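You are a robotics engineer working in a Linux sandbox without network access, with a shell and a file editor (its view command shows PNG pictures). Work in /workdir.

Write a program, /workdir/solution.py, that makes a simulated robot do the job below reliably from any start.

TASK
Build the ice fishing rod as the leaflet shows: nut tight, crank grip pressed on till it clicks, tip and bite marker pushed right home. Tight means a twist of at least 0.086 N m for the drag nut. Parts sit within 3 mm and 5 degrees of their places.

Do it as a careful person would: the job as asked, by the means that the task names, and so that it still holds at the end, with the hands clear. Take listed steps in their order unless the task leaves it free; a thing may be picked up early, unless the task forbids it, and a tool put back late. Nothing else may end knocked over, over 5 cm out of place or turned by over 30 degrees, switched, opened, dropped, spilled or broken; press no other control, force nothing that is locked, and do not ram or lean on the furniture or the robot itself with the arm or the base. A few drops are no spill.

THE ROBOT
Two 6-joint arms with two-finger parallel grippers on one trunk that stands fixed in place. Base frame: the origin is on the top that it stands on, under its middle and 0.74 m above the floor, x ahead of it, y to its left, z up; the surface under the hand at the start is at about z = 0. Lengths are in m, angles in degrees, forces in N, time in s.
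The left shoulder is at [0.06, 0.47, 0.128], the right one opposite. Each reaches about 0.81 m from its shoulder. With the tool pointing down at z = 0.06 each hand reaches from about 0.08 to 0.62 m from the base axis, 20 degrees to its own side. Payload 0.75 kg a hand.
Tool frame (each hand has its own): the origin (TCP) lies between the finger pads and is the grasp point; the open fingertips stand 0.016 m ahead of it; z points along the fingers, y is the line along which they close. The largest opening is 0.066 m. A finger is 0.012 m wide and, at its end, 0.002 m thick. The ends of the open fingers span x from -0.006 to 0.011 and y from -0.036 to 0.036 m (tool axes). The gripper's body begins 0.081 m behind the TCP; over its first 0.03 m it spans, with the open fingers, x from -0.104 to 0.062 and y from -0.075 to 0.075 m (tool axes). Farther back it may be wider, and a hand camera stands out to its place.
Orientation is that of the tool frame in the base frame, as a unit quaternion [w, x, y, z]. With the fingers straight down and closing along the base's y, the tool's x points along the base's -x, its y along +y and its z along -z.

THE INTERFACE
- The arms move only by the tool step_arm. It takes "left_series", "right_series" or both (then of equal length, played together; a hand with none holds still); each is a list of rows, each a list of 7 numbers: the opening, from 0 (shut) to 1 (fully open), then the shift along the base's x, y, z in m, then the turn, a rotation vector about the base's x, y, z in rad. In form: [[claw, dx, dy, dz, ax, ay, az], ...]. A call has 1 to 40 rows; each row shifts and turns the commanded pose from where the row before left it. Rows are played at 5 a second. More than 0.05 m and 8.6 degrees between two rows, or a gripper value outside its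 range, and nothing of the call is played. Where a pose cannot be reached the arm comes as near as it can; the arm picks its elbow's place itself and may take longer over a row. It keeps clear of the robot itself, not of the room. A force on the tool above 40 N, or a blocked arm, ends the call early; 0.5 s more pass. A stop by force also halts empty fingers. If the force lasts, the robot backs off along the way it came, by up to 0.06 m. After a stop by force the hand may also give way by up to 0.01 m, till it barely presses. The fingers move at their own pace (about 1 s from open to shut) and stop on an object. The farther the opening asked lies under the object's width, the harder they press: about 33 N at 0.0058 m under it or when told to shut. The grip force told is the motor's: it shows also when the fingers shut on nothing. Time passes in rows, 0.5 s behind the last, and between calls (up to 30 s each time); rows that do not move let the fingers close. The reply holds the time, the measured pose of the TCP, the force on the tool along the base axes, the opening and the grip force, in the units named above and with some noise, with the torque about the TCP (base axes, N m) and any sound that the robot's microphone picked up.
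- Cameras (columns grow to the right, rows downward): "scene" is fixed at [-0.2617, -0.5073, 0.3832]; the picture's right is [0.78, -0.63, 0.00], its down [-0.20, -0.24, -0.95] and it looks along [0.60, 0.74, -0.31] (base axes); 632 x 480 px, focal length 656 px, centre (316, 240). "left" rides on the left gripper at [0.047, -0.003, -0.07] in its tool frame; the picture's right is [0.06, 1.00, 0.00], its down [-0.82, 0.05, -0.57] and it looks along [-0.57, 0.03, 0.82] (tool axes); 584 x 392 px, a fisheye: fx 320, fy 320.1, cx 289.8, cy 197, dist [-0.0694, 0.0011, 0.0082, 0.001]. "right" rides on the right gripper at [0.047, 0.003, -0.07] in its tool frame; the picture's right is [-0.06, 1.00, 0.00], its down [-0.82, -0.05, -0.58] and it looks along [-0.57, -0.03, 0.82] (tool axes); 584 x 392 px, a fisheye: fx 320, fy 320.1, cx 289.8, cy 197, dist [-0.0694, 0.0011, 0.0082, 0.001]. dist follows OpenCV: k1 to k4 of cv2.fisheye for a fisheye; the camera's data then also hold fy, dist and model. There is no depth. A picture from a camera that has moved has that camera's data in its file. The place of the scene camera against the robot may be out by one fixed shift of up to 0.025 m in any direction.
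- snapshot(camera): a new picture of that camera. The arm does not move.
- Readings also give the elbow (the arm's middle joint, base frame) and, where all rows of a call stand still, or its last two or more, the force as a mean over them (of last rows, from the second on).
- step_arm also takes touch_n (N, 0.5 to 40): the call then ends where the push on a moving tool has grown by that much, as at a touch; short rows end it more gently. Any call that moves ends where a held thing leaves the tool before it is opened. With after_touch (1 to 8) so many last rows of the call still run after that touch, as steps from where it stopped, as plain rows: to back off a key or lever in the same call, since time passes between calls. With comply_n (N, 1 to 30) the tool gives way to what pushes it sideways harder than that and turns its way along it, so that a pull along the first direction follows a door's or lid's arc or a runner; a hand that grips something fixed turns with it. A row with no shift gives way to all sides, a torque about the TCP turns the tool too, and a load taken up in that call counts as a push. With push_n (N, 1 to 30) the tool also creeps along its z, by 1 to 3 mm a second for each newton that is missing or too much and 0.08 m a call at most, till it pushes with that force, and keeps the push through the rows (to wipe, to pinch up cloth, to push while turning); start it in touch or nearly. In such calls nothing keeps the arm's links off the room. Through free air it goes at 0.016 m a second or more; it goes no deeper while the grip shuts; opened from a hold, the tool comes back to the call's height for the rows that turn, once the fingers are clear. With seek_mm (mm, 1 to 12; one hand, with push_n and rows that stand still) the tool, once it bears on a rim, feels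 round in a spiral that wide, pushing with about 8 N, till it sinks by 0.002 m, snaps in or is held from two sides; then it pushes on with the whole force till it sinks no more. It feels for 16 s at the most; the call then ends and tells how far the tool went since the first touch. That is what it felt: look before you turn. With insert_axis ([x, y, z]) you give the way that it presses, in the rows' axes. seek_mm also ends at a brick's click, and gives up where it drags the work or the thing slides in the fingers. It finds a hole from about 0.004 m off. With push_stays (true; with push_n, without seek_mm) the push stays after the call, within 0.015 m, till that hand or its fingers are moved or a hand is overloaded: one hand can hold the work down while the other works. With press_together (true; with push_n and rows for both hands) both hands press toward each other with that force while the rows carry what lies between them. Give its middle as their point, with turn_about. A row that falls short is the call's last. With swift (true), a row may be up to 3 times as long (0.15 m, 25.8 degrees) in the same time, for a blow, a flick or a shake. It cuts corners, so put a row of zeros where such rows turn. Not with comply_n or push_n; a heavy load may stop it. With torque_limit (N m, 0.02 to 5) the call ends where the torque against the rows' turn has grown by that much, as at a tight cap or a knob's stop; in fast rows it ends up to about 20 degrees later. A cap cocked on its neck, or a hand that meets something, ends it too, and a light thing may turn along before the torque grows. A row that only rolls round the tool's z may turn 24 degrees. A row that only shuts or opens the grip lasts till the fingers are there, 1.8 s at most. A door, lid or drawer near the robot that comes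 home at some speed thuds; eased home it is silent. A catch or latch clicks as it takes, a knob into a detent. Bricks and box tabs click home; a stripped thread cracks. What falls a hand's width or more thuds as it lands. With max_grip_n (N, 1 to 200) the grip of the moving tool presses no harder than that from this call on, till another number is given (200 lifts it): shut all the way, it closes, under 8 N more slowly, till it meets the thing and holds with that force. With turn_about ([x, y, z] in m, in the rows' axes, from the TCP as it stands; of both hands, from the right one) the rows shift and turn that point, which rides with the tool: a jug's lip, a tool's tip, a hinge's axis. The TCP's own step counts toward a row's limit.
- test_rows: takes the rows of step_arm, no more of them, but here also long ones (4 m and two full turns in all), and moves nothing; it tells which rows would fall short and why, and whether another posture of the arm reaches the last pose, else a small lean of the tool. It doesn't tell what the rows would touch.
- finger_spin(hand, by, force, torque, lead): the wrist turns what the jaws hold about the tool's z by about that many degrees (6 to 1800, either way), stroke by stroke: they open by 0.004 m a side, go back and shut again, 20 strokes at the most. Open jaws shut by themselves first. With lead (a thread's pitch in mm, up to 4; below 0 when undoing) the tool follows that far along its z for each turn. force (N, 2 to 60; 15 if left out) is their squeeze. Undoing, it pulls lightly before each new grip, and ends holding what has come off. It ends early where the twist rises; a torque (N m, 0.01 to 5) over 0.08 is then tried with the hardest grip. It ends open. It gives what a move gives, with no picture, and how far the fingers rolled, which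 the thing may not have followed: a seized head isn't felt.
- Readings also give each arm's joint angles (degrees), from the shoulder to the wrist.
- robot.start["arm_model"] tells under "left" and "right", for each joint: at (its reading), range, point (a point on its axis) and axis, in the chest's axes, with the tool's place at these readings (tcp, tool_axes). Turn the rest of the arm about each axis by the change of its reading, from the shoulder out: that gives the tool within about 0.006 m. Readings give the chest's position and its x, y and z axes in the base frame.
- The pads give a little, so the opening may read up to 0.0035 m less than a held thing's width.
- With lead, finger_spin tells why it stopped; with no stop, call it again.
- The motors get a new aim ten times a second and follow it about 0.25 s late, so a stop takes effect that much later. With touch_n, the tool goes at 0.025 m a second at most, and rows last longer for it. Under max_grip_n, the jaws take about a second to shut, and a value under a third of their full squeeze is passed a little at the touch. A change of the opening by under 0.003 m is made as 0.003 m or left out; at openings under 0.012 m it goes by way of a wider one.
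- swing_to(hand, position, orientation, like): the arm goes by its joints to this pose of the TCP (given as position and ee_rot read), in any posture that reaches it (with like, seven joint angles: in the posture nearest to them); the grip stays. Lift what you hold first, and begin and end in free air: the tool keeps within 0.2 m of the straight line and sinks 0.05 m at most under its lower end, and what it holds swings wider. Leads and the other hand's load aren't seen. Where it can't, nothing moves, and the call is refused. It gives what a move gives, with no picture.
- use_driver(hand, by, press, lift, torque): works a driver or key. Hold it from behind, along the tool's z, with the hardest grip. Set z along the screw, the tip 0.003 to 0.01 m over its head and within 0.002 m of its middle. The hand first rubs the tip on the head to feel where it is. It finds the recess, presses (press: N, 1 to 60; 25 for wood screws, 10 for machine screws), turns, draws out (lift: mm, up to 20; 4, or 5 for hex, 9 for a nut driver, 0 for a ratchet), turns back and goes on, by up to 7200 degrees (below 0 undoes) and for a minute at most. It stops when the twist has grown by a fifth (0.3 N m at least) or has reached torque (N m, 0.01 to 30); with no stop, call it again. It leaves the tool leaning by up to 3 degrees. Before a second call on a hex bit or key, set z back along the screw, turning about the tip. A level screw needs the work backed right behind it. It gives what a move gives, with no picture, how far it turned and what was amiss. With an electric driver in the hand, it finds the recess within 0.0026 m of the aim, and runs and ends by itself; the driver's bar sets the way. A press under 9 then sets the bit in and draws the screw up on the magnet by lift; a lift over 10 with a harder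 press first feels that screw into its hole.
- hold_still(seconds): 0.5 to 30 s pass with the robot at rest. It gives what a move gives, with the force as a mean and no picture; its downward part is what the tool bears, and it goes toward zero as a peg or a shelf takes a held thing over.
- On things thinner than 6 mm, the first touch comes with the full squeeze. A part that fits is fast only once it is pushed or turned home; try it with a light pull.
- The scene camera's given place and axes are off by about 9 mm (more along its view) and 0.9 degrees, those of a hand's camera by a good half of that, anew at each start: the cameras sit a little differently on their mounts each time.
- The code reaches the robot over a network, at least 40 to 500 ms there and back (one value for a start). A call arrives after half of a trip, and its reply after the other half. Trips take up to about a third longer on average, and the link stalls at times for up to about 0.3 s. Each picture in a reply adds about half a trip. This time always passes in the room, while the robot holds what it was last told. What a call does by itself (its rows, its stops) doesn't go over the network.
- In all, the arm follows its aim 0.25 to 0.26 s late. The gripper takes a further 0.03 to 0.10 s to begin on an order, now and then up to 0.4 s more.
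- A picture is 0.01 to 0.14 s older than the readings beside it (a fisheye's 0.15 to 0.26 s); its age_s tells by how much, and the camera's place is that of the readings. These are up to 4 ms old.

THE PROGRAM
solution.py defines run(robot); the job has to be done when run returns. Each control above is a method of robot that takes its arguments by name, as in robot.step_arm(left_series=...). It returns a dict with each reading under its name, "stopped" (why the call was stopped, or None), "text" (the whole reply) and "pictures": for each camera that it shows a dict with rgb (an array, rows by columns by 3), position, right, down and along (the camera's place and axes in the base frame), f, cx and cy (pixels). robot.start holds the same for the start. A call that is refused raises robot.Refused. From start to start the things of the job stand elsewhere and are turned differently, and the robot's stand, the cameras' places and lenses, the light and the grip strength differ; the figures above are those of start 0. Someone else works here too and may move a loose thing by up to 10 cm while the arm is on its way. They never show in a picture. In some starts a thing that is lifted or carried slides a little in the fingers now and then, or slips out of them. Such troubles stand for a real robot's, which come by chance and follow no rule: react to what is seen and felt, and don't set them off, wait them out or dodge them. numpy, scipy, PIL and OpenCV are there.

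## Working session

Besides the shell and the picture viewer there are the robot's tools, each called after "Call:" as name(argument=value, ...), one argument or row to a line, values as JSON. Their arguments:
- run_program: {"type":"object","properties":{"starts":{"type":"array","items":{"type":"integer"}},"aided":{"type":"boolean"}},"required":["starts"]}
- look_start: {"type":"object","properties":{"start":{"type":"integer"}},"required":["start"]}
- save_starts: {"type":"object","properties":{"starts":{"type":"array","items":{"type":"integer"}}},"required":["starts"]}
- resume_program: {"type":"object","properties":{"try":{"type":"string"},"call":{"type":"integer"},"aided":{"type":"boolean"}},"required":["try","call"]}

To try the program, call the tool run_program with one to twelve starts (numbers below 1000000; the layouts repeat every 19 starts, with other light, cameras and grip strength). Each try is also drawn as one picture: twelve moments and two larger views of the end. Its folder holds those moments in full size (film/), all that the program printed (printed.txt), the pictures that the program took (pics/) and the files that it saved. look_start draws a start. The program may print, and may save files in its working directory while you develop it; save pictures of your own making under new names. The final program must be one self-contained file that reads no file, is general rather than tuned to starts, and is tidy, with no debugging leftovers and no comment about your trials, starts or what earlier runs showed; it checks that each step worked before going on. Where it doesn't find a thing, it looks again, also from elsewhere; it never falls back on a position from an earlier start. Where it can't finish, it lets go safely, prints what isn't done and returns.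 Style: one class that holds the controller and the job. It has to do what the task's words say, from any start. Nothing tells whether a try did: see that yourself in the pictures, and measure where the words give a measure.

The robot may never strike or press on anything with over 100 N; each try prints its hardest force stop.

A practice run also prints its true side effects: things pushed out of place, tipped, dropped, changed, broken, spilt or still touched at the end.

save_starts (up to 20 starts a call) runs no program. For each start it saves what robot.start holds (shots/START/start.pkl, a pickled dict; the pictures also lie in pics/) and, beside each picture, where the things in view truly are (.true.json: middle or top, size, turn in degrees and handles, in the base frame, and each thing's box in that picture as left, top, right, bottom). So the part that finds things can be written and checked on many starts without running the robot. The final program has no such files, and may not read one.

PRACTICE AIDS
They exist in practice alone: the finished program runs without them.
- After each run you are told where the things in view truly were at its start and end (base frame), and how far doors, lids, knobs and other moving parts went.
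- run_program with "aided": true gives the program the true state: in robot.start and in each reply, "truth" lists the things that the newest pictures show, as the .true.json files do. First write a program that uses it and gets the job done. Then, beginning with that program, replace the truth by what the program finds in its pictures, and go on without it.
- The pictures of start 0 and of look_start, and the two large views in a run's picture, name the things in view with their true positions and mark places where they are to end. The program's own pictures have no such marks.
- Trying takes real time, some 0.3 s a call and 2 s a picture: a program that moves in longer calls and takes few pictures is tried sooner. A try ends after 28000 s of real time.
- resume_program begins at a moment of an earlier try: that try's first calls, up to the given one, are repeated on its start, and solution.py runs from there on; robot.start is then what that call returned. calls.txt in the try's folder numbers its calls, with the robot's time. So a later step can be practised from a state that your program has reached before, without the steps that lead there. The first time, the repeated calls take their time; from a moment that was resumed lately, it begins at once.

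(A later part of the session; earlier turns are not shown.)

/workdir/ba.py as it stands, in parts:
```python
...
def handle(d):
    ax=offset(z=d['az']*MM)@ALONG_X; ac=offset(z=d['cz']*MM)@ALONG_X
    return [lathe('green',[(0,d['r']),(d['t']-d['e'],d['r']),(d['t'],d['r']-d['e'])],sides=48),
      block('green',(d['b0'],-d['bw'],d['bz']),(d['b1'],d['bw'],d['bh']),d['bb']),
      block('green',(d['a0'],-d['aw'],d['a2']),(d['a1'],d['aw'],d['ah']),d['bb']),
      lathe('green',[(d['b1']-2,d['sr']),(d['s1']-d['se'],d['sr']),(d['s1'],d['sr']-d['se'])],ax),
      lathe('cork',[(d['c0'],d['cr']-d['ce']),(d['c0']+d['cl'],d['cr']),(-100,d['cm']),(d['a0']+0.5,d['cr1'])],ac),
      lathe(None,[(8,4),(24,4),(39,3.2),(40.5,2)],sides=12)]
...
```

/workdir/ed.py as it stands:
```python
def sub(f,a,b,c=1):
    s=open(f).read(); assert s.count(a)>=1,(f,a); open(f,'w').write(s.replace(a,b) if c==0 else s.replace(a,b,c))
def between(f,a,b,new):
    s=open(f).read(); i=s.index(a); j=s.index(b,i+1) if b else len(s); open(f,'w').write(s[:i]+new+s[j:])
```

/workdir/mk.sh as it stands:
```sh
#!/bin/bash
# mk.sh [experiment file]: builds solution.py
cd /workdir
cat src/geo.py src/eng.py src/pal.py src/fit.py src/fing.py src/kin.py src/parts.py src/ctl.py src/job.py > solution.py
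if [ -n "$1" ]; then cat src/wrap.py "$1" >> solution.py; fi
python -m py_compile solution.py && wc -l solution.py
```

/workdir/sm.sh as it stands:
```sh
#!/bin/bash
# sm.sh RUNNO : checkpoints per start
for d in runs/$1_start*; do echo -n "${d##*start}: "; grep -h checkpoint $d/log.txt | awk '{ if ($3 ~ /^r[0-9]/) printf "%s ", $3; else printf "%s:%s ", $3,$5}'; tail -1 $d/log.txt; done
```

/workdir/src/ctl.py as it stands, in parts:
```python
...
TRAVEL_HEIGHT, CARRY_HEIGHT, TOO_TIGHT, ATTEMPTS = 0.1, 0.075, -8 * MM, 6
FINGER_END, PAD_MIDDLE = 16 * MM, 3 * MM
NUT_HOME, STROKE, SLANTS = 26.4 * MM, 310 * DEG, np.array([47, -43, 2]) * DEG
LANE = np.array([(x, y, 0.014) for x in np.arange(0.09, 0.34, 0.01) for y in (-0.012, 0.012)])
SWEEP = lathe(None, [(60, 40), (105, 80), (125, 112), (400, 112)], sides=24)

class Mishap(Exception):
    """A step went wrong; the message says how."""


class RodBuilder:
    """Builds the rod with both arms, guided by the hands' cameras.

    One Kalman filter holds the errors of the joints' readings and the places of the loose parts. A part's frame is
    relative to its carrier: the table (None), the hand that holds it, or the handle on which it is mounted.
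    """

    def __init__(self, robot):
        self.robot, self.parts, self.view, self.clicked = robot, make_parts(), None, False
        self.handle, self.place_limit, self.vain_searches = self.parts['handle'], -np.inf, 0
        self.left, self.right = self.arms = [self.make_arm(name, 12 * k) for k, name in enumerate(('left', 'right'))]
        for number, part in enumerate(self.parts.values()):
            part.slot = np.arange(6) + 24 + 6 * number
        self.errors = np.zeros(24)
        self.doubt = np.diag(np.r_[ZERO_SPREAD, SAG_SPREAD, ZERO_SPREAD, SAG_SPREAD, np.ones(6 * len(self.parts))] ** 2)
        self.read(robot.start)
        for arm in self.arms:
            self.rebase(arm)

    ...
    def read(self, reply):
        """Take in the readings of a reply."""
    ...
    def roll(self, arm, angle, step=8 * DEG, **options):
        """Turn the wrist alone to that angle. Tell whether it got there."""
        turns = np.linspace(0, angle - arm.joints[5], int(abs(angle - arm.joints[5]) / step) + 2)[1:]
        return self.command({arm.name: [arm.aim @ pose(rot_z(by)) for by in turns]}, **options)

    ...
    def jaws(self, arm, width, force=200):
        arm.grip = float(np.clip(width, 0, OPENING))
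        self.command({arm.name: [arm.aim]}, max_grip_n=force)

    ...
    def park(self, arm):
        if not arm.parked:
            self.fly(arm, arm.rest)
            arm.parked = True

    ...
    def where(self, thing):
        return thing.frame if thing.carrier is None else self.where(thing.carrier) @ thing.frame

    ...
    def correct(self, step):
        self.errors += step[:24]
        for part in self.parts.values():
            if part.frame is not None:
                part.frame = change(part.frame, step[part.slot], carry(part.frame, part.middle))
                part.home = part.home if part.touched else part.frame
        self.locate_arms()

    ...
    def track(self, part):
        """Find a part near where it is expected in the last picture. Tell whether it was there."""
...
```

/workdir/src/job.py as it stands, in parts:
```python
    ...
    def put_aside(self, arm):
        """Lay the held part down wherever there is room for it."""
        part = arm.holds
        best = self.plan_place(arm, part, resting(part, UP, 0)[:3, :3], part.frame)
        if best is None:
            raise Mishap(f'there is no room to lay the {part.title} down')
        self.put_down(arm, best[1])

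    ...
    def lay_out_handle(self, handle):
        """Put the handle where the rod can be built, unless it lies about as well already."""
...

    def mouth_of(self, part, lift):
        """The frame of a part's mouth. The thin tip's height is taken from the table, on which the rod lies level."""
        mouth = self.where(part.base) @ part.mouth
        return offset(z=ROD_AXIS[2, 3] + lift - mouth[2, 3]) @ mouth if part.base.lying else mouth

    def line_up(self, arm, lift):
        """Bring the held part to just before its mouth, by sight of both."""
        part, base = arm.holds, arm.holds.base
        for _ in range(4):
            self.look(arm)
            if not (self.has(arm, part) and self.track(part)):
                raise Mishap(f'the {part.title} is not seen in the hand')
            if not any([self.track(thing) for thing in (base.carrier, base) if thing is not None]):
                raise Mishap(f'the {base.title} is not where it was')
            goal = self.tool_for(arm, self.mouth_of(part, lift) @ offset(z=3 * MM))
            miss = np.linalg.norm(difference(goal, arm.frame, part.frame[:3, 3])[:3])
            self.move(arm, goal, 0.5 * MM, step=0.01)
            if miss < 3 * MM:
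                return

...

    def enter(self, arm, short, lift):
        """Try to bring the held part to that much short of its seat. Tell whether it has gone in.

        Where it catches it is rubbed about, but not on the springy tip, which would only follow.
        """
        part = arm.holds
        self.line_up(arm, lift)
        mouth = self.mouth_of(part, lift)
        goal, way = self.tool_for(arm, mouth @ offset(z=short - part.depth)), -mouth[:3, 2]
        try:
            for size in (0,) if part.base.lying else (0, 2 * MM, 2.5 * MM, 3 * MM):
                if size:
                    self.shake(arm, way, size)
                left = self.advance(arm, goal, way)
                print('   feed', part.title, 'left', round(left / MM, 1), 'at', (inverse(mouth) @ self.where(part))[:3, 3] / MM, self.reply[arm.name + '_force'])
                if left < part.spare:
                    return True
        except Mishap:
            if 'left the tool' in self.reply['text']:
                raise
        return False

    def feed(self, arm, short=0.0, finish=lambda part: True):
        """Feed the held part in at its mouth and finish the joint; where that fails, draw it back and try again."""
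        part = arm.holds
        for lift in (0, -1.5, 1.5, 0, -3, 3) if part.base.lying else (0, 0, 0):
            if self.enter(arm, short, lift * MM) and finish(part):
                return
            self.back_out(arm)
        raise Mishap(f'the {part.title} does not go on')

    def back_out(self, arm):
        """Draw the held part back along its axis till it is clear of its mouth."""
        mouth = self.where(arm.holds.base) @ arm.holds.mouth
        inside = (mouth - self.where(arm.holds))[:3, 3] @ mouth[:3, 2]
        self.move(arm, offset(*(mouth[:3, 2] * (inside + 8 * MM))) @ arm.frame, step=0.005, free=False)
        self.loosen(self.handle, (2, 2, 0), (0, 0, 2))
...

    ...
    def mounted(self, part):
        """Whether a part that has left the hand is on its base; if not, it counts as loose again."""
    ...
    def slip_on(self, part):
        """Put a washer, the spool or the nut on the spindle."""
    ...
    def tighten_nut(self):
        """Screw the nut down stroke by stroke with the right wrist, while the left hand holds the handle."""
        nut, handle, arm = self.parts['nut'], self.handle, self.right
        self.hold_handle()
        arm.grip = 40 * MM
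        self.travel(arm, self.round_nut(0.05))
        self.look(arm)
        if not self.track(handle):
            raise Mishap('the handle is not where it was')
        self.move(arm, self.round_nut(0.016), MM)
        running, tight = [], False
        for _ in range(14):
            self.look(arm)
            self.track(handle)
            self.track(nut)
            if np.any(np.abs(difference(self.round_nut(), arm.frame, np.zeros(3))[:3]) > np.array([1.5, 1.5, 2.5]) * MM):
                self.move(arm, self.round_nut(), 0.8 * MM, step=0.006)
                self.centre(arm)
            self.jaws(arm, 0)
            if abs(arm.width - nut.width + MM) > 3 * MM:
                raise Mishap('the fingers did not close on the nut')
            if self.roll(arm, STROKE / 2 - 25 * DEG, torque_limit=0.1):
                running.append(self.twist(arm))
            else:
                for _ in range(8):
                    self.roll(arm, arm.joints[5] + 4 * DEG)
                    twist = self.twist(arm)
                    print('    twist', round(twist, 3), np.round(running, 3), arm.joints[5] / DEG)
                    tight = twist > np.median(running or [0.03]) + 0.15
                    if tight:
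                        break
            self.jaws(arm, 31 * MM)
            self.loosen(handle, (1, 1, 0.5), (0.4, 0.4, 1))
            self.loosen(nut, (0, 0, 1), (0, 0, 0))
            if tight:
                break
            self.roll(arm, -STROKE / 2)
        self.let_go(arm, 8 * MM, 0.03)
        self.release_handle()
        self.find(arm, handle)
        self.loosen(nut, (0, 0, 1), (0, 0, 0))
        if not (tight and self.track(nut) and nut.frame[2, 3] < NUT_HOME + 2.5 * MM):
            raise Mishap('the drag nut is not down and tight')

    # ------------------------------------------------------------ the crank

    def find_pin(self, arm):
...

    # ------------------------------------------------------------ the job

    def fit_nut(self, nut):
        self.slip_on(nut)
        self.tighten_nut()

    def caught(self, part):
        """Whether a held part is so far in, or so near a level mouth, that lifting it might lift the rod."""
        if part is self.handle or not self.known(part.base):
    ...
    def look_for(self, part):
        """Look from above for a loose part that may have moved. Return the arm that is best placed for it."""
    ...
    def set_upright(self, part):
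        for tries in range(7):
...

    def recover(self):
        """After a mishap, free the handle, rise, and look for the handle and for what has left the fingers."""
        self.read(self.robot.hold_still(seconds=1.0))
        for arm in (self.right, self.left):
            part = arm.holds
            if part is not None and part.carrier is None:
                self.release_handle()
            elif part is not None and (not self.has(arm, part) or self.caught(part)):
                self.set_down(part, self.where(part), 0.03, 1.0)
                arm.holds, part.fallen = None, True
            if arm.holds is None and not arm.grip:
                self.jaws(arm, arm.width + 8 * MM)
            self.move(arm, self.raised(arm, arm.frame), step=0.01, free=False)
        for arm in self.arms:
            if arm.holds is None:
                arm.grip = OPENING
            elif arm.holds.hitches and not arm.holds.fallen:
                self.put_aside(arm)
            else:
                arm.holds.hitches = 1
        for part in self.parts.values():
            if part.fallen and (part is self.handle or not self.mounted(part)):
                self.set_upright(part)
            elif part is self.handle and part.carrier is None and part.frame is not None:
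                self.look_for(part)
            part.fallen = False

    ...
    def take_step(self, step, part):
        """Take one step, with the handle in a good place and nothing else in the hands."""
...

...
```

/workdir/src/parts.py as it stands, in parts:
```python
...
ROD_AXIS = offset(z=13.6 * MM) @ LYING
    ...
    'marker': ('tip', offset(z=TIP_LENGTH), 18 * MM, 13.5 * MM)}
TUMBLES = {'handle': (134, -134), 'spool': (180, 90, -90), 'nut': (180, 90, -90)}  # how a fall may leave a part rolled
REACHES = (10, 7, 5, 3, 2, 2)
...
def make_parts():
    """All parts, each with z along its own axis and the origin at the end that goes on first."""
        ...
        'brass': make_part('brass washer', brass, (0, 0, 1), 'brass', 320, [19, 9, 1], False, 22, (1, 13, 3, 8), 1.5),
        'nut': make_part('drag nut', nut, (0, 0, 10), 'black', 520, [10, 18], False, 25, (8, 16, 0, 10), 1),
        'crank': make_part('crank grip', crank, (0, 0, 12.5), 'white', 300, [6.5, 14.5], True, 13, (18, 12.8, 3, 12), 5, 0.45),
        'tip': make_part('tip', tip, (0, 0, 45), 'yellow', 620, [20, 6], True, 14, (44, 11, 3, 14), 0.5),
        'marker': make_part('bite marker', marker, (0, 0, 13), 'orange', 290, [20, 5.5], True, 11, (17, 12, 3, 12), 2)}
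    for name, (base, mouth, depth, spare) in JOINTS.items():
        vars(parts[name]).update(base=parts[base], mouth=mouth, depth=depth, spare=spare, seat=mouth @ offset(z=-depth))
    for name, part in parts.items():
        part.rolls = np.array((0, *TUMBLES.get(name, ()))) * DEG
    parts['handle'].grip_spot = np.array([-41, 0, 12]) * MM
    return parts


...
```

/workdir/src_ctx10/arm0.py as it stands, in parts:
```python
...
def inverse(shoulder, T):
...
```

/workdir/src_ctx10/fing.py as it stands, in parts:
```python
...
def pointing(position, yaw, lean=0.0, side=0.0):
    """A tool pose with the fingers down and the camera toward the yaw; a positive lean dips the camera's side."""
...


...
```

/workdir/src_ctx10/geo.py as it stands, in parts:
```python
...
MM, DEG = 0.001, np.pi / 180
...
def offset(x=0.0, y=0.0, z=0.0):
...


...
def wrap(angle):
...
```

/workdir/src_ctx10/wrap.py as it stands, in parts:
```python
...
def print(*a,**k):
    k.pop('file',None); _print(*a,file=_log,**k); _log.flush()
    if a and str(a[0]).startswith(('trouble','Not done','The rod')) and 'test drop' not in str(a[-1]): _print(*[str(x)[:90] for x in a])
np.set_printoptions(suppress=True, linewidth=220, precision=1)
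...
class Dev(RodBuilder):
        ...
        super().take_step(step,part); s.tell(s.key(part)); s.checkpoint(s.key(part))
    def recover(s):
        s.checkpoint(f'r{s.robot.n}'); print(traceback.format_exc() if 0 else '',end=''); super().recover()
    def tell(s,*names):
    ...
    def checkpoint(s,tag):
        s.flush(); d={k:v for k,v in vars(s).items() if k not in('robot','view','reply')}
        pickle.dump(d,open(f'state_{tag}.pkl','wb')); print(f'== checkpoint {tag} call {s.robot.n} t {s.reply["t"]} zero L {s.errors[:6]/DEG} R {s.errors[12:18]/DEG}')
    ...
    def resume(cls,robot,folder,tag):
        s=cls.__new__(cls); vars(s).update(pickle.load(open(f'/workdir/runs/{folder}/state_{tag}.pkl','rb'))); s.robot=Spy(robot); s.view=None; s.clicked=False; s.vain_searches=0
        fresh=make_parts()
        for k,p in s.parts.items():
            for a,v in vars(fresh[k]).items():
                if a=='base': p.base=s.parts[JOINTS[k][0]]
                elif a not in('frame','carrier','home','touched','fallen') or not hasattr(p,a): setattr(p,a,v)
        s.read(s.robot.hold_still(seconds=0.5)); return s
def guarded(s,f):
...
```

```bash
cd /workdir && cat > /tmp/e4.py <<'EOF'
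from ed import *
f='src/job.py'
between(f,'    def mouth_of(self, part, lift):','        part, base = arm.holds, arm.holds.base','''    def mouth_of(self, part, shift):
        """The frame of a part's mouth, shifted. The thin tip's height is taken from the table, on which it lies level."""
        mouth = self.where(part.base) @ part.mouth
        return offset(*shift) @ (offset(z=ROD_AXIS[2, 3] - mouth[2, 3]) @ mouth if part.base.lying else mouth)

    def line_up(self, arm, shift):
        """Bring the held part to just before its mouth, by sight of both."""
''')
sub(f,'self.mouth_of(part, lift)','self.mouth_of(part, shift)',0)
sub(f,'def enter(self, arm, short, lift):','def enter(self, arm, short, shift):')
sub(f,'self.line_up(arm, lift)','self.line_up(arm, shift)')
between(f,'        """Feed the held part in at its mouth','            self.back_out(arm)\n        raise','''        """Feed the held part in at its mouth and finish the joint; where that fails, draw it back and aim anew."""
        part = arm.holds
        for aside, lift in part.aims:
            if self.enter(arm, short, self.handle.frame[:3, :3] @ (0, aside, lift)) and finish(part):
                return
''')
f='src/parts.py'
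sub(f,"TUMBLES = {","""AIMS = {  # how far beside and above a level mouth one try after another is aimed
    'tip': ((0, 0), (0, 1), (-1.2, 0.5), (1.2, 0.5), (0, -1)),
    'marker': ((0, 0), (0, -1.5), (0, 1.5), (0, 0), (0, -3), (0, 3))}
TUMBLES = {""")
sub(f,"        part.rolls = np.array((0, *TUMBLES.get(name, ()))) * DEG\n","        part.rolls = np.array((0, *TUMBLES.get(name, ()))) * DEG\n        part.aims = np.array(AIMS.get(name, [(0, 0)] * 3)) * MM\n")
EOF
python /tmp/e4.py; grep -n "lift" src/job.py; for d in runs/0{48,52,54}_start*; do echo -n "${d##*start}:$(grep -c 'feed bite' $d/log.txt),$(grep -c 'feed cork' $d/log.txt),$(grep -c 'feed spool' $d/log.txt),$(grep -c 'feed brass' $d/log.txt),$(grep -c 'feed drag' $d/log.txt),$(grep -c 'feed crank' $d/log.txt) "; done; echo; grep -h twist runs/054_start{62,70,73,74}/log.txt | cut -c1-120
```

```text
280:        for aside, lift in part.aims:
281:            if self.enter(arm, short, self.handle.frame[:3, :3] @ (0, aside, lift)) and finish(part):
651:        """Whether a held part is so far in, or so near a level mouth, that lifting it might lift the rod."""
53:1,1,1,1,1,1 54:1,3,1,1,1,1 55:1,1,3,2,1,2 56:1,2,1,1,4,1 57:1,4,1,1,1,1 58:1,1,3,1,1,1 59:2,1,1,1,1,1 60:1,1,1,1,1,2 61:1,1,1,1,1,1 62:0,0,0,0,0,0 63:1,1,1,1,1,1 64:1,1,1,1,1,1 107:1,1,1,1,1,1 122:1,1,1,1,1,1 59:1,3,2,1,1,2 62:0,0,0,0,0,0 65:1,2,1,1,1,1 66:1,1,1,2,1,1 67:2,1,4,1,1,1 68:1,2,1,1,1,1 69:1,1,1,1,1,1 70:0,2,3,1,1,1 71:1,1,2,1,1,1 72:1,1,1,1,2,1 62:1,1,4,1,1,1 70:2,1,1,1,1,1 73:1,1,1,1,2,2 74:1,2,3,1,2,1 75:1,1,1,1,1,1 76:1,1,2,1,1,1 77:1,1,1,1,1,1 78:1,2,3,1,1,2 79:1,1,2,1,1,1 80:1,1,1,1,1,1 81:1,1,2,1,1,1 82:2,1,4,1,1,2 
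    twist 0.123 [0.1 0.1 0.1 0.1 0.  0.  0.1] 20.443869150227975
    twist 0.147 [0.1 0.1 0.1 0.1 0.  0.  0.1] 23.98615286134008
    twist 0.182 [0.1 0.1 0.1 0.1 0.  0.  0.1] 28.19747961442662
    twist 0.21 [0.1 0.1 0.1 0.1 0.  0.  0.1] 32.315720224726654
    twist 0.13 [ 0.1  0.1  0.1  0.1 -0.   0.   0. ] 19.24465979531396
    twist 0.143 [ 0.1  0.1  0.1  0.1 -0.   0.   0. ] 23.03746825553314
    twist 0.177 [ 0.1  0.1  0.1  0.1 -0.   0.   0. ] 26.929605972785357
    twist 0.2 [ 0.1  0.1  0.1  0.1 -0.   0.   0. ] 30.907907036436043
    twist 0.2 [ 0.1  0.1  0.1  0.1 -0.   0.   0. ] 35.03174507614955
    twist 0.17 [ 0.1  0.1  0.1  0.1 -0.   0.   0. ] 39.23675496633563
    twist 0.29 [ 0.1  0.1  0.1  0.1 -0.   0.   0. ] 42.950127057879754
    twist 0.165 [0.1 0.1 0.1 0.  0.  0.1 0. ] 18.08165591198367
    twist 0.123 [0.1 0.1 0.1 0.  0.  0.1 0. ] 21.94742622189633
    twist 0.107 [0.1 0.1 0.1 0.  0.  0.1 0. ] 26.29322931654597
    twist 0.115 [0.1 0.1 0.1 0.  0.  0.1 0. ] 30.44605093970147
    twist 0.177 [0.1 0.1 0.1 0.  0.  0.1 0. ] 34.370701606984866
    twist 0.157 [0.1 0.1 0.1 0.  0.  0.1 0. ] 38.516523734224435
    twist 0.21 [0.1 0.1 0.1 0.  0.  0.1 0. ] 42.29235054192462
    twist 0.208 [0.1 0.1 0.1 0.  0.  0.1 0. ] 46.3283600704954
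    twist 0.178 [0.1 0.1 0.1 0.  0.  0.1 0. ] -150.91785511282617
    twist 0.113 [0.1 0.1 0.1 0.  0.  0.1 0. ] -146.749275769843
    twist 0.163 [0.1 0.1 0.1 0.  0.  0.1 0. ] -142.6394256397392
    twist 0.167 [0.1 0.1 0.1 0.  0.  0.1 0. ] -138.43013136464492
    twist 0.253 [0.1 0.1 0.1 0.  0.  0.1 0. ] -134.56837515333737
    twist 0.15 [0.1 0.1 0.1 0.1 0.1 0.  0. ] 21.079150227154575
    twist 0.18 [0.1 0.1 0.1 0.1 0.1 0.  0. ] 24.83081305057963
    twist 0.158 [0.1 0.1 0.1 0.1 0.1 0.  0. ] 29.34921372812407
    twist 0.237 [0.1 0.1 0.1 0.1 0.1 0.  0. ] 33.102418983160725
```

```bash
cd /workdir && grep -l crack runs/*/log.txt; cat > /tmp/t.py <<'EOF'
import re,glob,numpy as np,pickle
allr=[]
for f in sorted(glob.glob('runs/0[45]?_start*/log.txt')):
    if int(f[5:8]) not in (48,52,54): continue
    T=[(float(l.split()[1]),float(l.split()[-1])) for l in open(f) if l.startswith('    twist')]
    if not T: continue
    allr.append(T); print(f[5:-8],len(T),round(T[0][1]),[t for t,_ in T][:13])
for k in range(8):
    v=[T[k][0] for T in allr if len(T)>k]; print(k,len(v),np.mean(v).round(3),np.std(v).round(3))
EOF
python /tmp/t.py
```

```text
048_start53 4 105 [0.088, 0.132, 0.162, 0.207]
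048_start54 6 100 [0.115, 0.112, 0.143, 0.16, 0.175, 0.22]
048_start55 8 102 [0.175, 0.153, 0.17, 0.11, 0.122, 0.105, 0.172, 0.202]
048_start56 2 127 [0.17, 0.212]
048_start57 5 31 [0.16, 0.18, 0.193, 0.208, 0.258]
048_start58 5 21 [0.142, 0.117, 0.16, 0.172, 0.212]
048_start59 7 105 [0.125, 0.112, 0.208, 0.163, 0.133, 0.215, 0.278]
048_start60 7 15 [0.143, 0.108, 0.118, 0.12, 0.133, 0.178, 0.23]
048_start61 7 106 [0.127, 0.175, 0.153, 0.18, 0.152, 0.155, 0.193]
048_start63 7 29 [0.088, 0.117, 0.112, 0.108, 0.158, 0.16, 0.247]
048_start64 5 29 [0.145, 0.18, 0.135, 0.188, 0.203]
052_start107 5 22 [0.092, 0.14, 0.118, 0.132, 0.178]
052_start122 9 32 [0.128, 0.153, 0.145, 0.103, 0.028, 0.12, 0.163, 0.183, 0.225]
052_start59 7 15 [0.112, 0.098, 0.088, 0.135, 0.13, 0.182, 0.227]
052_start65 2 38 [0.172, 0.212]
052_start66 4 15 [0.125, 0.182, 0.185, 0.223]
052_start67 18 37 [0.142, 0.2, 0.258, 0.16, 0.203, 0.255, 0.228, 0.185, 0.22, 0.19, 0.148, 0.09, 0.18]
052_start68 6 28 [0.073, 0.065, 0.11, 0.0, 0.202, 0.367]
052_start69 4 14 [0.13, 0.145, 0.122, 0.207]
052_start70 4 18 [0.117, 0.178, 0.173, 0.212]
052_start71 4 40 [0.162, 0.142, 0.2, 0.203]
052_start72 7 103 [0.168, 0.158, 0.168, 0.127, 0.202, 0.203, 0.238]
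054_start62 4 20 [0.123, 0.147, 0.182, 0.21]
054_start70 7 19 [0.13, 0.143, 0.177, 0.2, 0.2, 0.17, 0.29]
054_start73 13 18 [0.165, 0.123, 0.107, 0.115, 0.177, 0.157, 0.21, 0.208, 0.178, 0.113, 0.163, 0.167, 0.253]
054_start74 4 21 [0.15, 0.18, 0.158, 0.237]
054_start75 15 26 [0.155, 0.098, 0.107, 0.145, 0.21, 0.158, 0.202, 0.16, 0.115, 0.118, 0.193, 0.18, 0.218]
054_start76 12 10 [0.133, 0.153, 0.183, 0.148, 0.12, 0.107, 0.15, 0.173, 0.128, 0.143, 0.173, 0.265]
054_start77 8 12 [0.073, 0.103, 0.112, 0.122, 0.153, 0.173, 0.158, 0.24]
054_start78 2 97 [0.127, 0.218]
054_start79 7 16 [0.157, 0.142, 0.157, 0.155, 0.137, 0.165, 0.218]
054_start80 5 17 [0.13, 0.137, 0.137, 0.183, 0.212]
054_start81 12 11 [0.155, 0.142, 0.043, 0.14, 0.16, 0.172, 0.187, 0.192, 0.195, 0.185, 0.212, 0.235]
054_start82 8 38 [0.108, 0.152, 0.122, 0.2, 0.167, 0.222, 0.225, 0.245]
0 34 0.132 0.027
1 34 0.147 0.036
2 31 0.149 0.041
3 31 0.16 0.048
4 24 0.168 0.045
5 19 0.183 0.057
6 17 0.213 0.038
7 9 0.199 0.027
```

```bash
cd /workdir && cat res.sh; ./sm.sh 054 | grep -E "^(74|78)"; cat > exp/over.py <<'EOF'
class Over(Dev):
    def twist(s,arm):
        rs=[]
        for _ in range(12):
            s.read(s.robot.hold_still(seconds=0.5)); rs.append(s.reply[arm.name+'_torque'][2])
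        print('    real',round(np.mean(rs),3),round(np.std(rs),3),round(arm.joints[5]/DEG,1),round(arm.lead[5]/DEG,2),s.reply['right_force']); return 0
def run(robot):
    s=Over.resume(robot,'054_start78','brass')
    for a in s.arms: a.rest=pointing((0.25, np.sign(a.shoulder[1]) * 0.42, 0.24), np.pi)
    guarded(s,lambda s:s.take_step(s.fit_nut,s.parts['nut']))
EOF
./mk.sh exp/over.py
```

```text
#!/bin/bash
# res.sh RUN step step.. : resume build
r=$1; shift; (cat exp/res.py; echo "RUNS='$r'; STEPS='$*'.split()") > /tmp/res_exp.py; ./mk.sh /tmp/res_exp.py
74: handle:38 cork:95 spool:149 brass:191 nut:395 crank:492 tip:568 marker:641 calls 642 pictures 81 t 822.1 cpu 23
78: handle:32 cork:84 spool:137 brass:248 nut:413 crank:514 tip:588 marker:654 calls 655 pictures 84 t 818.4 cpu 20
2020 solution.py
```

Call:
resume_program(
  try="054_start78",
  call=248,
  aided=true,
)

```text
start 78: the program ran to its end; ended at 1537 s after 1101 calls; force stops 0; side effects: none; picture: runs/055_start78/film.png
truly, at the start (base frame, m): rod handle middle [0.177, 0.248, 0.02], turned -58.0 degrees; cork washer middle [0.359, 0.381, 0.02], turned -91.0 degrees; red line spool middle [0.127, 0.008, 0.012], turned 159.0 degrees; brass washer middle [0.358, 0.326, 0.019], turned -91.0 degrees; yellow rod tip middle [0.338, -0.002, 0.02], turned -70.0 degrees; bite marker middle [0.293, -0.007, 0.02], turned -70.0 degrees; drag nut middle [0.388, 0.452, 0.015], turned 111.0 degrees; crank grip middle [0.311, 0.487, 0.006], turned 168.0 degrees; ice fishing lure middle [0.58, -0.4, 0.006], turned -88.0 degrees; parts board middle [0.359, 0.396, 0.012], turned -91.0 degrees; ice fishing lure middle [0.62, -0.32, 0.006], turned -101.0 degrees; cloudberry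 jar middle [0.63, -0.72, 0.053], turned -127.0 degrees; leaflet middle [0.558, 0.168, 0.133], turned -99.0 degrees
truly, at the end (base frame, m): rod handle middle [0.19, 0.01, 0.02], turned -87.0 degrees; red line spool middle [0.192, -0.022, 0.023], turned 149.0 degrees; brass washer middle [0.194, -0.022, 0.026], turned 163.0 degrees; yellow rod tip middle [0.338, -0.002, 0.02], turned -70.0 degrees; bite marker middle [0.293, -0.007, 0.02], turned -70.0 degrees; drag nut middle [0.192, -0.023, 0.034], turned -46.0 degrees; crank grip middle [0.311, 0.487, 0.006], turned 168.0 degrees; tip rest middle [0.312, 0.004, 0.011], turned -70.0 degrees; parts board middle [0.359, 0.396, 0.012], turned -91.0 degrees; leaflet middle [0.558, 0.168, 0.133], turned -99.0 degrees
EXC Mishap('the drag nut is not down and tight')
```

```bash
cd /workdir && grep -E "real|!!|jaws right 0" runs/055_start78/log.txt | grep -v "stops so far" | cut -c1-110 | head -90
```

```text
  [69] jaws right 0 -> 23.2 force 33.2
    real 0.038 0.025 128.2 1.69 [1.2, 4.8, -1.8]
  [92] jaws right 0 -> 23.9 force 33.2
    real 0.04 0.023 128.5 1.95 [6.2, 12.7, 3.6]
  [115] jaws right 0 -> 23.2 force 32.6
    real 0.015 0.023 128.4 2.01 [5.0, 12.5, 3.3]
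  [135] jaws right 0 -> 23.9 force 33.3
    real 0.036 0.024 128.3 1.8 [5.9, 11.7, 4.7]
  [155] jaws right 0 -> 23.2 force 32.5
    real 0.024 0.028 128.2 1.9 [5.4, 13.9, 3.5]
  [175] jaws right 0 -> 23.9 force 32.8
    real 0.018 0.021 128.5 1.68 [4.1, 11.8, 2.4]
  [196] jaws right 0 -> 23.2 force 32.8
  [197] step_arm !! stopped in row 32 (right hand): the torque grew by the amount asked; the commanded pose is
    real 0.146 0.02 94.1 1.59 [1.4, 3.6, 2.9]
    real 0.146 0.042 98.1 1.87 [-3.4, -8.6, -2.2]
    real 0.113 0.051 102.4 1.81 [2.1, 6.9, 1.6]
    real 0.172 0.061 106.3 2.1 [-1.6, -3.9, -2.0]
    real 0.161 0.052 110.3 2.05 [2.4, 5.9, 1.1]
    real 0.193 0.085 114.1 2.32 [-2.4, -4.4, -1.3]
    real 0.245 0.063 118.2 2.43 [1.7, 6.7, 0.2]
    real 0.199 0.069 122.5 2.2 [-0.5, -0.5, -0.6]
  [311] jaws right 0 -> 23.2 force 33.4
  [312] step_arm !! stopped in row 3 (right hand): the torque grew by the amount asked; the commanded pose is 
    real 0.218 0.046 -149.5 3.1 [1.2, 2.8, -0.5]
    real 0.222 0.064 -145.5 3.14 [1.4, 3.0, 1.0]
    real 0.219 0.059 -141.8 3.67 [-2.2, -2.4, -0.2]
    real 0.243 0.077 -137.4 3.35 [-3.4, -7.8, 0.0]
    real 0.213 0.059 -133.3 3.2 [0.2, 4.7, 1.3]
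    real 0.119 0.021 -129.0 2.01 [-3.3, -8.6, -0.2]
    real 0.103 0.04 -124.6 1.82 [-4.1, -11.9, 0.7]
    real 0.156 0.034 -120.8 2.16 [-2.0, -8.4, 0.0]
  [427] jaws right 0 -> 23.9 force 33.1
  [428] step_arm !! stopped in row 2 (right hand): the torque grew by the amount asked; the commanded pose is 
    real 0.087 0.022 -151.0 2.69 [-3.6, -11.0, 0.7]
    real 0.123 0.027 -146.8 3.06 [-0.9, -1.2, -0.8]
    real 0.189 0.039 -143.1 3.42 [1.5, 4.3, 1.9]
    real 0.198 0.065 -138.9 3.48 [-4.6, -9.7, -0.8]
    real 0.22 0.054 -135.0 3.64 [-1.1, 1.5, 0.6]
    real 0.188 0.043 -130.8 3.19 [-4.2, -11.8, -0.8]
    real 0.109 0.026 -126.6 2.64 [-2.5, -9.5, 0.5]
    real 0.067 0.024 -122.0 2.02 [-3.0, -9.4, -0.1]
  [542] jaws right 0 -> 23.6 force 33.3
  [543] step_arm !! stopped in row 3 (right hand): the torque grew by the amount asked; the commanded pose is 
    real 0.186 0.037 -142.8 1.5 [-2.2, -3.0, 0.1]
    real -0.008 0.052 -138.3 1.21 [1.1, -0.7, -1.1]
  [570] step_arm !! stopped in row 1 (right hand): the held thing left the tool; the commanded pose is now the
    real -0.028 0.02 -137.7 0.0 [-1.4, -8.1, -2.7]
    real 0.032 0.02 -134.4 0.84 [3.1, 6.5, 1.3]
    real 0.011 0.028 -130.2 0.78 [0.0, -7.6, -2.1]
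    real 0.0 0.024 -125.9 0.45 [-1.0, -6.7, -1.6]
    real 0.003 0.015 -122.0 0.67 [-1.2, -8.3, -1.7]
    real -0.01 0.016 -117.9 0.66 [0.2, -3.6, -1.1]
  [658] jaws right 0 -> 23.9 force 33.3
  [659] step_arm !! stopped in row 2 (right hand): the torque grew by the amount asked; the commanded pose is 
    real 0.126 0.059 -151.3 2.75 [-1.8, -4.6, 0.3]
    real 0.112 0.04 -147.3 2.71 [-2.7, -8.5, -0.3]
    real 0.125 0.037 -142.9 2.56 [-2.6, -9.0, -0.3]
    real 0.041 0.027 -138.7 1.71 [-0.5, -7.6, -0.3]
    real 0.124 0.043 -135.1 2.21 [-0.1, -2.0, -0.4]
    real 0.144 0.064 -131.1 2.58 [0.5, -1.0, 0.4]
    real 0.158 0.066 -126.9 2.59 [-1.2, -1.2, -0.7]
    real 0.168 0.08 -123.1 2.91 [-1.2, -1.0, 0.2]
  [768] jaws right 0 -> 23.6 force 32.6
  [769] step_arm !! stopped in row 2 (right hand): the torque grew by the amount asked; the commanded pose is 
    real 0.179 0.087 -151.3 2.97 [-1.3, -4.8, 0.6]
    real 0.233 0.068 -147.6 3.33 [0.8, 3.3, 1.5]
    real 0.163 0.065 -143.3 2.86 [-1.5, -1.8, -0.7]
    real 0.185 0.054 -139.0 2.56 [-0.8, -2.4, 0.8]
    real 0.153 0.049 -135.2 2.22 [0.5, 0.5, 0.5]
    real 0.14 0.039 -131.0 2.06 [-0.5, -0.4, 0.1]
    real 0.091 0.049 -126.9 1.64 [-0.8, -1.3, 0.4]
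    real 0.145 0.048 -122.8 2.01 [1.1, 0.3, -0.1]
  [878] jaws right 0 -> 23.2 force 32.7
  [879] step_arm !! stopped in row 2 (right hand): the torque grew by the amount asked; the commanded pose is 
    real 0.179 0.051 -150.8 3.18 [-0.1, -4.3, -0.4]
    real 0.21 0.079 -147.0 3.82 [-2.4, -5.1, -0.2]
    real 0.212 0.076 -142.7 3.82 [-2.0, -2.5, 0.5]
    real 0.212 0.082 -138.6 3.62 [-1.8, -1.6, 0.1]
    real 0.201 0.06 -134.9 3.78 [-3.1, -7.0, -0.2]
    real 0.231 0.052 -130.3 3.57 [-0.4, 2.7, -0.2]
    real 0.127 0.022 -126.4 2.53 [0.9, 3.5, 0.4]
    real 0.126 0.017 -122.2 2.4 [-0.1, -1.3, -0.1]
  [988] jaws right 0 -> 23.9 force 33.0
  [989] step_arm !! stopped in row 2 (right hand): the torque grew by the amount asked; the commanded pose is 
    real 0.162 0.027 -150.7 2.92 [-0.6, -3.3, 0.3]
    real 0.042 0.025 -146.5 2.81 [-0.4, -3.7, -0.8]
    real 0.169 0.03 -142.4 3.51 [-0.4, -1.0, 0.2]
    real 0.225 0.075 -138.7 3.67 [-0.6, -0.2, -1.0]
    real 0.228 0.068 -134.6 3.62 [-1.6, -3.3, 0.8]
```

```bash
cd /workdir && cat > /tmp/e5.py <<'EOF'
from ed import *
f='src/job.py'
sub(f,"running, tight = [], False","running, proofs = [], 0")
between(f,"            else:\n                for _ in range(8):","            self.jaws(arm, 31 * MM)",'''            else:
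                for _ in range(8):
                    self.roll(arm, arm.joints[5] + 4 * DEG)
                    proofs += self.twist(arm) > np.median(running or [0.03]) + 1.5 * TIGHT
                    if proofs == PROOFS:
                        break
''')
sub(f,"            if tight:\n                break\n            self.roll","            if proofs == PROOFS:\n                break\n            self.roll")
sub(f,"if not (tight and self.track(nut)","if not (proofs == PROOFS and self.track(nut)")
sub(f,'''"""Screw the nut down stroke by stroke with the right wrist, while the left hand holds the handle."""''','''"""Screw the nut down stroke by stroke with the right wrist, while the left hand holds the handle.

        It counts as tight once the twist, beyond that of running free, has repeatedly been well over what is asked.
        """''')
sub('src/ctl.py',"NUT_HOME, STROKE, SLANTS = 26.4 * MM, 310 * DEG, np.array([47, -43, 2]) * DEG\n","NUT_HOME, STROKE, TIGHT, PROOFS = 26.4 * MM, 310 * DEG, 0.086, 2\nSLANTS = np.array([47, -43, 2]) * DEG\n")
EOF
python /tmp/e5.py; grep -n "tight" src/job.py; grep -n "print" src/*.py | grep -v -E "wrap|arm0"; awk 'length>130{c++} END{print c}' solution.py; cat src/{geo,eng,pal,fit,fing,kin,parts,ctl,job}.py | awk '{ if (length>120) a++; if (length>130) b++ } END {print a,b}'
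```

```text
429:        """The torque against a tightening turn, as a mean of some readings."""
436:    def tighten_nut(self):
439:        It counts as tight once the twist, beyond that of running free, has repeatedly been well over what is asked.
479:            raise Mishap('the drag nut is not down and tight')
649:        self.tighten_nut()
src/job.py:269:                print('   feed', part.title, 'left', round(left / MM, 1), 'at', (inverse(mouth) @ self.where(part))[:3, 3] / MM, self.reply[arm.name + '_force'])
src/job.py:573:            print('   press', force, self.reply[arm.name + '_force'], (inverse(tool) @ arm.frame)[:3, 3] / MM, self.clicked)
src/job.py:602:            print('   push', force, round(left / MM, 1), self.reply['right_force'], self.reply['left_force'])
src/job.py:754:                print('trouble:', mishap)
src/job.py:781:        print('Not done: ' + ', '.join(self.parts[name].title for name in undone) if undone else 'The rod is built.')
24
51 11
```

```bash
cd /workdir && cat > /tmp/e6.py <<'EOF'
from ed import *
import re
f='src/job.py'
s=open(f).read()
s=re.sub(r"\n +print\('   (feed|press|push)'.*","",s)
open(f,'w').write(s)
sub(f,'''                left = self.advance(arm, goal, way)
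                if left < part.spare:''','''                if self.advance(arm, goal, way) < part.spare:''')
between(f,'    def recover(self):','        self.read(self.robot.hold_still(seconds=1.0))','''    def back_off(self):
        """After a mishap, free the handle and rise. A part that has given trouble before is laid down."""
''')
between(f,'''        for part in self.parts.values():
            if part.fallen and''',None,'''
    def take_stock(self):
        """After a mishap, look for the handle and for what has left the fingers."""
        for part in self.parts.values():
            if part.fallen and (part is self.handle or not self.mounted(part)):
                self.set_upright(part)
            elif part is self.handle and part.carrier is None:
                self.look_for(part)
            part.fallen = False

    # ------------------------------------------------------------ the job

    def attempt(self, step, *arguments):
        """Try a step till it works. Tell whether it did."""
        for _ in range(ATTEMPTS):
            try:
                if self.mishap:
                    self.back_off()
                step(*arguments)
            except (RuntimeError, ValueError, self.robot.Refused) as mishap:
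                self.mishap = mishap
                print('Mishap:', mishap)
            else:
                self.mishap = None
                return True
        return False

    def take_step(self, step, part):
        """Take one step, with the handle in a good place and nothing else in the hands."""
        if self.mishap:
            self.take_stock()
        if not any(arm.holds is part for arm in self.arms):
            self.lay_out_handle(self.handle)
        step(part)

    def clear_hands(self):
        for arm in self.arms:
            if arm.holds:
                self.put_aside(arm)
            self.park(arm)

    def build(self):
        """Take the leaflet's steps in their order, then clear the hands and tell what is left undone."""
        steps = {'handle': self.lay_out_handle, 'cork': self.slip_on, 'spool': self.slip_on, 'brass': self.slip_on,
                 'nut': self.fit_nut, 'crank': self.fit_crank, 'tip': self.push_on, 'marker': self.push_on}
        undone = list(steps)
        self.attempt(self.bend_elbows)
        self.attempt(self.survey, list(self.parts.values()))
        while undone and self.attempt(self.take_step, steps[undone[0]], self.parts[undone[0]]):
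            undone.pop(0)
        if not self.attempt(self.clear_hands):
            print('The hands could not be cleared.')
        print('Not done: ' + ', '.join(self.parts[name].title for name in undone) if undone else 'The rod is built.')


def run(robot):
    RodBuilder(robot).build()
''')
sub(f,'''    # ------------------------------------------------------------ the job

    def fit_nut(self, nut):
        self.slip_on(nut)
        self.tighten_nut()

''','''    # ------------------------------------------------------------ after a mishap

''')
sub(f,'''    # ------------------------------------------------------------ the crank
''','''    def fit_nut(self, nut):
        self.slip_on(nut)
        self.tighten_nut()

    # ------------------------------------------------------------ the crank
''')
sub('src/ctl.py','''class Mishap(Exception):
    """A step went wrong; the message says how."""


''','')
for g in ('src/job.py','src/ctl.py'):
    s=open(g).read().replace('raise Mishap(','raise RuntimeError(').replace('except Mishap:','except RuntimeError:'); open(g,'w').write(s)
sub('src/ctl.py','''        self.robot, self.parts, self.view, self.clicked = robot, make_parts(), None, False
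        self.handle, self.place_limit, self.vain_searches = self.parts['handle'], -np.inf, 0
''','''        self.robot, self.parts = robot, make_parts()
        self.handle = self.parts['handle']
        self.reply = self.view = self.mishap = None
        self.clicked, self.place_limit, self.vain_searches = False, -np.inf, 0
''')
sub('src/ctl.py','''the handle on which it is mounted.
''','''the part on which it is mounted. A step that
    goes wrong raises a RuntimeError that says how, and is tried again.
''')
g='src/wrap.py'
sub(g,"    def recover(s):\n        s.checkpoint(f'r{s.robot.n}'); print(traceback.format_exc() if 0 else '',end=''); super().recover()","""    def back_off(s):
        s.checkpoint(f'r{s.robot.n}')
        if not isinstance(s.mishap,RuntimeError): _print('ODD',''.join(traceback.format_exception(s.mishap))[-600:])
        super().back_off()
    def advance(s,arm,goal,way,*a):
        left=super().advance(arm,goal,way,*a); p=arm.holds
        if p: print('   feed', p.title, 'left', round(left / MM, 1), 'at', (inverse(s.where(p.base)@p.mouth) @ s.where(p))[:3, 3] / MM, s.reply[arm.name + '_force'])
        return left
    def pushing(s,arm,told,force):
        print('   push',arm.name,force,'before:',s.reply[arm.name+'_force'],arm.frame[:3,3]/MM,s.clicked); return super().pushing(arm,told,force)""")
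sub(g,"('trouble','Not done','The rod')","('Mishap','Not done','The ')")
sub(g,"not in('robot','view','reply')","not in('robot','view','reply','mishap')")
sub(g,"s.clicked=False; s.vain_searches=0","s.clicked=False; s.vain_searches=0; s.mishap=None")
EOF
python /tmp/e6.py; grep -n "Mishap\|recover" src/*.py exp/res.py exp/drop2.py | cut -c1-200; cat exp/drop2.py; cat src/{geo,eng,pal,fit,fing,kin,parts,ctl,job}.py | awk 'length>120' | wc -l
```

```text
src/job.py:755:                print('Mishap:', mishap)
src/wrap.py:8:    if a and str(a[0]).startswith(('Mishap','Not done','The ')) and 'test drop' not in str(a[-1]): _print(*[str(x)[:90] for x in a])
exp/res.py:3:        try: RodBuilder.recover(s)
exp/res.py:4:        except Mishap as e:
exp/res.py:7:                try: s.recover(); break
exp/res.py:8:                except Mishap as e: print('trouble:',e)
exp/drop2.py:17:                raise Mishap('test drop '+s.key(part))
SPAN={'handle':(3,40),'cork':(4,30),'spool':(4,30),'brass':(4,30),'nut':(4,30),'crank':(4,40),'tip':(4,70),'marker':(4,70)}
class Drop(Dev):
    def grip(s,arm,part):
        super().grip(arm,part)
        if not hasattr(part,'fuse'): part.fuse=np.random.default_rng(int(s.reply['t']*10)).uniform(*SPAN[s.key(part)])
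        part.due=s.reply['t']+part.fuse
    def command(s,aims,**o):
        for arm in s.arms:
            part=arm.holds
            if part is None or part.carrier is not arm or arm.grip or not hasattr(part,'due'): continue
            path=aims.get(arm.name,[]); part.fuse=part.due-s.reply['t']; k=int(part.fuse/0.2)
            if k<len(path):
                part.fuse=part.due=1e9
                if k>0: super().command({n:p[:k] for n,p in aims.items()},**o)
                print('    DROP',s.key(part),'at',(inverse(s.where(s.handle))@s.where(part))[:3,3]/MM)
                s.jaws(arm,arm.width+0.01); s.jaws(arm,0); s.robot.snapshot(camera='scene'); s.tell(s.key(part)); s.reply['text']+=' left the tool'
                raise Mishap('test drop '+s.key(part))
        return super().command(aims,**o)
def run(robot): guarded(Drop(Spy(robot)),lambda s:s.build())
49
```

```bash
cd /workdir && sed -i 's/Mishap(/RuntimeError(/' exp/drop2.py; for n in geo eng pal fit fing kin parts ctl job; do awk -v n=$n 'length>120 {print n":"FNR": "$0}' src/$n.py; done
```

```text
fit:15:     return np.linalg.norm((tone - usual - light * SHADING) / spread / (1 - np.minimum(light, 0) * (0, 0.7, 0.7)), axis=-1)
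fit:64:     clear, slope = clearness(marks, (colours[:, :-12] + colours[:, 2:-10]) / 2, (colours[:, 10:-2] + colours[:, 12:]) / 2,
kin:25:     lift = np.arctan2(np.hypot(*wrist[:2]), wrist[2]) - np.arctan2(FOREARM * np.sin(bend), UPPER_ARM + FOREARM * np.cos(bend))
parts:30:     (0.34, -0.38, 180, -24), (0.34, 0.46, 180, -24), (0.34, 0.38, 225, -12), (0.3, 0.3, 270, -24), (0.3, 0.05, 180, -12)]
parts:33: def make_part(title, solids, middle, colour, area, levels, lying=False, width=0.0, grip=(0, 0, 0, 0), tilt=1, least=0.6):
parts:66:         'cork': make_part('cork washer', cork, (0, 0, 1.5), 'cork', 760, [19.5, 9.5, 1.5], False, 32, (1.5, 12.5, 3, 8), 1.5, 0.72),
parts:70:         'crank': make_part('crank grip', crank, (0, 0, 12.5), 'white', 300, [6.5, 14.5], True, 13, (18, 12.8, 3, 12), 5, 0.45),
parts:130:     """A likeness of a part with what is mounted on it. A spool adds its red, and leaves only a faint rim of the green."""
parts:132:     whole.solids = part.solids + [solid(None, carry(rider.frame, piece.points)) for rider in riders for piece in rider.solids]
parts:153:                        for along in [(spots - centre) @ way * side] for shift in (along.min() - 0.015, along.max() - 0.155)]
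parts:178:             fits += [fit(view, part, guess, expected, firmness / 10, others, reaches) for reaches in ((14, *REACHES), REACHES[2:])]
parts:221:     own = np.percentile(lightness(view, np.vstack([middle + 9 * spread * along + k * MM * across for k in (-3, 0, 3)])), 70)
parts:234:         level, firmness = resting(crank, carry(frame, crank.middle), yaw_of(crank, frame)), firm(3 * MM, 1.5 * DEG, 3 * DEG)
parts:235:         own, other = (fit(view, crank, guess, guess, firmness, reaches=(3, 2, 2, 2)) for guess in (level, level @ END_FOR_END))
parts:239:     left, middle, right = (np.mean([lightness(view, carry(frame, spots + (shift + k) * MM * across)) for k in (-0.8, 0, 0.8)], 0)
parts:248:     stick = np.array([(PIN_RADIUS, y, z) for y in across for z in np.linspace(SPOOL_TOP + 3 * MM, PIN_TOP - 0.5 * MM, 6)])
parts:252:     valid = (first_hit(eye, rays, [(face, spool)] + others)[0] == 0).reshape(pixels.shape[:2]) * sample(view.free, pixels)
parts:261:     return angles[np.argmax(score)] + peak @ apart / (peak.sum() + 1e-9), score.max() - score[np.abs(apart) > 15 * DEG].max()
ctl:82:             self.read(self.robot.step_arm(**{name + '_series': rows[name][first:first + 40] for name in rows}, **options))
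ctl:134:             nudge = np.linalg.solve(slopes, miss) if askew else np.r_[np.linalg.solve(slopes[:3, :3], miss[:3]), 0, 0, 0]
ctl:168:                 self.read(self.robot.swing_to(hand=arm.name, position=arm.rest[:3, 3].tolist(), orientation=[0, 0, 1, 0],
ctl:196:             gap = min(self.room(forward(arm.shoulder, joints), shape, pieces) + min(slack(joints), 0) for joints in path)
ctl:247:         return hand_shape(arm.width if width is None else width, carry(arm.holds.frame, arm.holds.skin) if arm.holds else NO_LOAD)
ctl:308:         return slopes, np.linalg.inv(firm(0.002 * distance, (2.5 if part.lying else 0.8) * DEG, 0.8 * DEG, unit(sight), depth))
ctl:316:                 self.loosen(part, *(((4, 0.3, 4), (3, 15, 3)) if part.carrier is self.view.arm else ((5, 5, 5), (10, 10, 10))))
ctl:340:         """Take a part to be on a carrier at that frame, within shifts (mm) and turns (degrees) in the carrier's axes."""
ctl:364:                 if not any(piece is own for own in part.solids) and carry(place, piece.points)[:, 2].max() > foot + 2 * MM]
ctl:374:         found = fit_near(view, part, expected, 2 * spread, span, others, view.arm.frame[:3, 1] if part.carrier is view.arm else None)
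job:20:                     tool = pointing(carry(frame, spot), yaw, lean * DEG, side * DEG) @ offset(-part.grip_aside, 0, -depth)
job:34:                     cost += strain + 0.15 * np.linalg.norm(turn_vector(tool[:3, :3] @ arm.frame[:3, :3].T)) + 0.3 * arm.parked
job:137:                 strains = [self.ease(arm, offset(z=2 * MM) @ place @ inverse(hold), shape, pieces) for hold, shape in zip(holds, shapes)]
job:165:         gap = min(distance_to(things, carry(frame, self.handle.skin[::3]), limit=0.025), distance_to(fixtures, carry(frame, LANE)))
job:166:         cost = np.hypot(x - 0.22, y) / 0.05 + max(reach - 0.53, 0) / 0.01 + abs(wrap(yaw + 90 * DEG)) / (25 * DEG) - gap / 0.006
job:179:         cost, place = min(((self.rate_place(frame, things, fixtures), frame) for frame in places), key=lambda entry: entry[0])
job:186:             self.put_down(self.pick(handle, lambda: self.plan_grasp(handle, self.arms, self.grasps(handle), suits)), place)
job:229:         """The frame of a part's mouth, shifted. The thin tip's height is taken from the table, on which it lies level."""
job:314:         for tool in self.easiest(arm, [offset(*(eye - (tool @ arm.mount)[:3, 3])[:2]) @ tool for eye, tool in zip(eyes, tools)], OPENING):
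job:373:             if height < part.seat[2, 3] + 4 * MM and (height < SHOULDER - 6 * MM or np.linalg.norm(aside) < (0.55 + 0.1 * tries) * MM):
job:375:             spot = np.append(-unit(aside) * min(tries, 3) * 0.4 * MM, height if height > SHOULDER + 3 * MM else SHOULDER - 0.5 * MM)
job:378:             hold = inverse(handle.frame) @ self.easiest(arm, [tool @ offset(-PAD_MIDDLE, 0, -FINGER_END) for tool in tools], arm.grip, handle)[0]
job:423:         joints = backward(self.right.shoulder, pointing(carry(self.handle.frame, (0, 0, 34.5 * MM + FINGER_END + height)), 0))
job:452:             if np.any(np.abs(difference(self.round_nut(), arm.frame, np.zeros(3))[:3]) > np.array([1.5, 1.5, 2.5]) * MM):
job:573:             if self.clicked or self.reply[arm.name + '_force'][2] > 33 or not self.command(self.pushing(arm, touch, -force * UP)):
job:594:         self.command({**self.pushing(self.right, self.right.told, force), **self.pushing(self.left, self.left.told, -force)})
job:637:             tool = pointing(carry(frame, part.grip_spot), heading(frame[:3, 2])) @ offset(-part.grip_aside, 0, -part.grip_depth - height)
job:672:         for tool in self.view_poses(arm, carry(part.frame, part.middle), 0.09, 25 * DEG)[:2] if len(part.rolls) > 1 else ():
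job:680:         """Take a tumbled part aslant, and lay it down with the hand aslant the other way, which rolls it a quarter turn."""
job:693:             tilt = min(tilts, key=lambda tilt: tilt + np.pi * (tilt > 55 * DEG and np.abs(part.rolls - tilt).min() > 20 * DEG))
job:699:         arm = self.pick(part, lambda: self.plan_grasp(part, self.arms, grasps(), lambda arm, hold: release(arm, hold)[0]))
```

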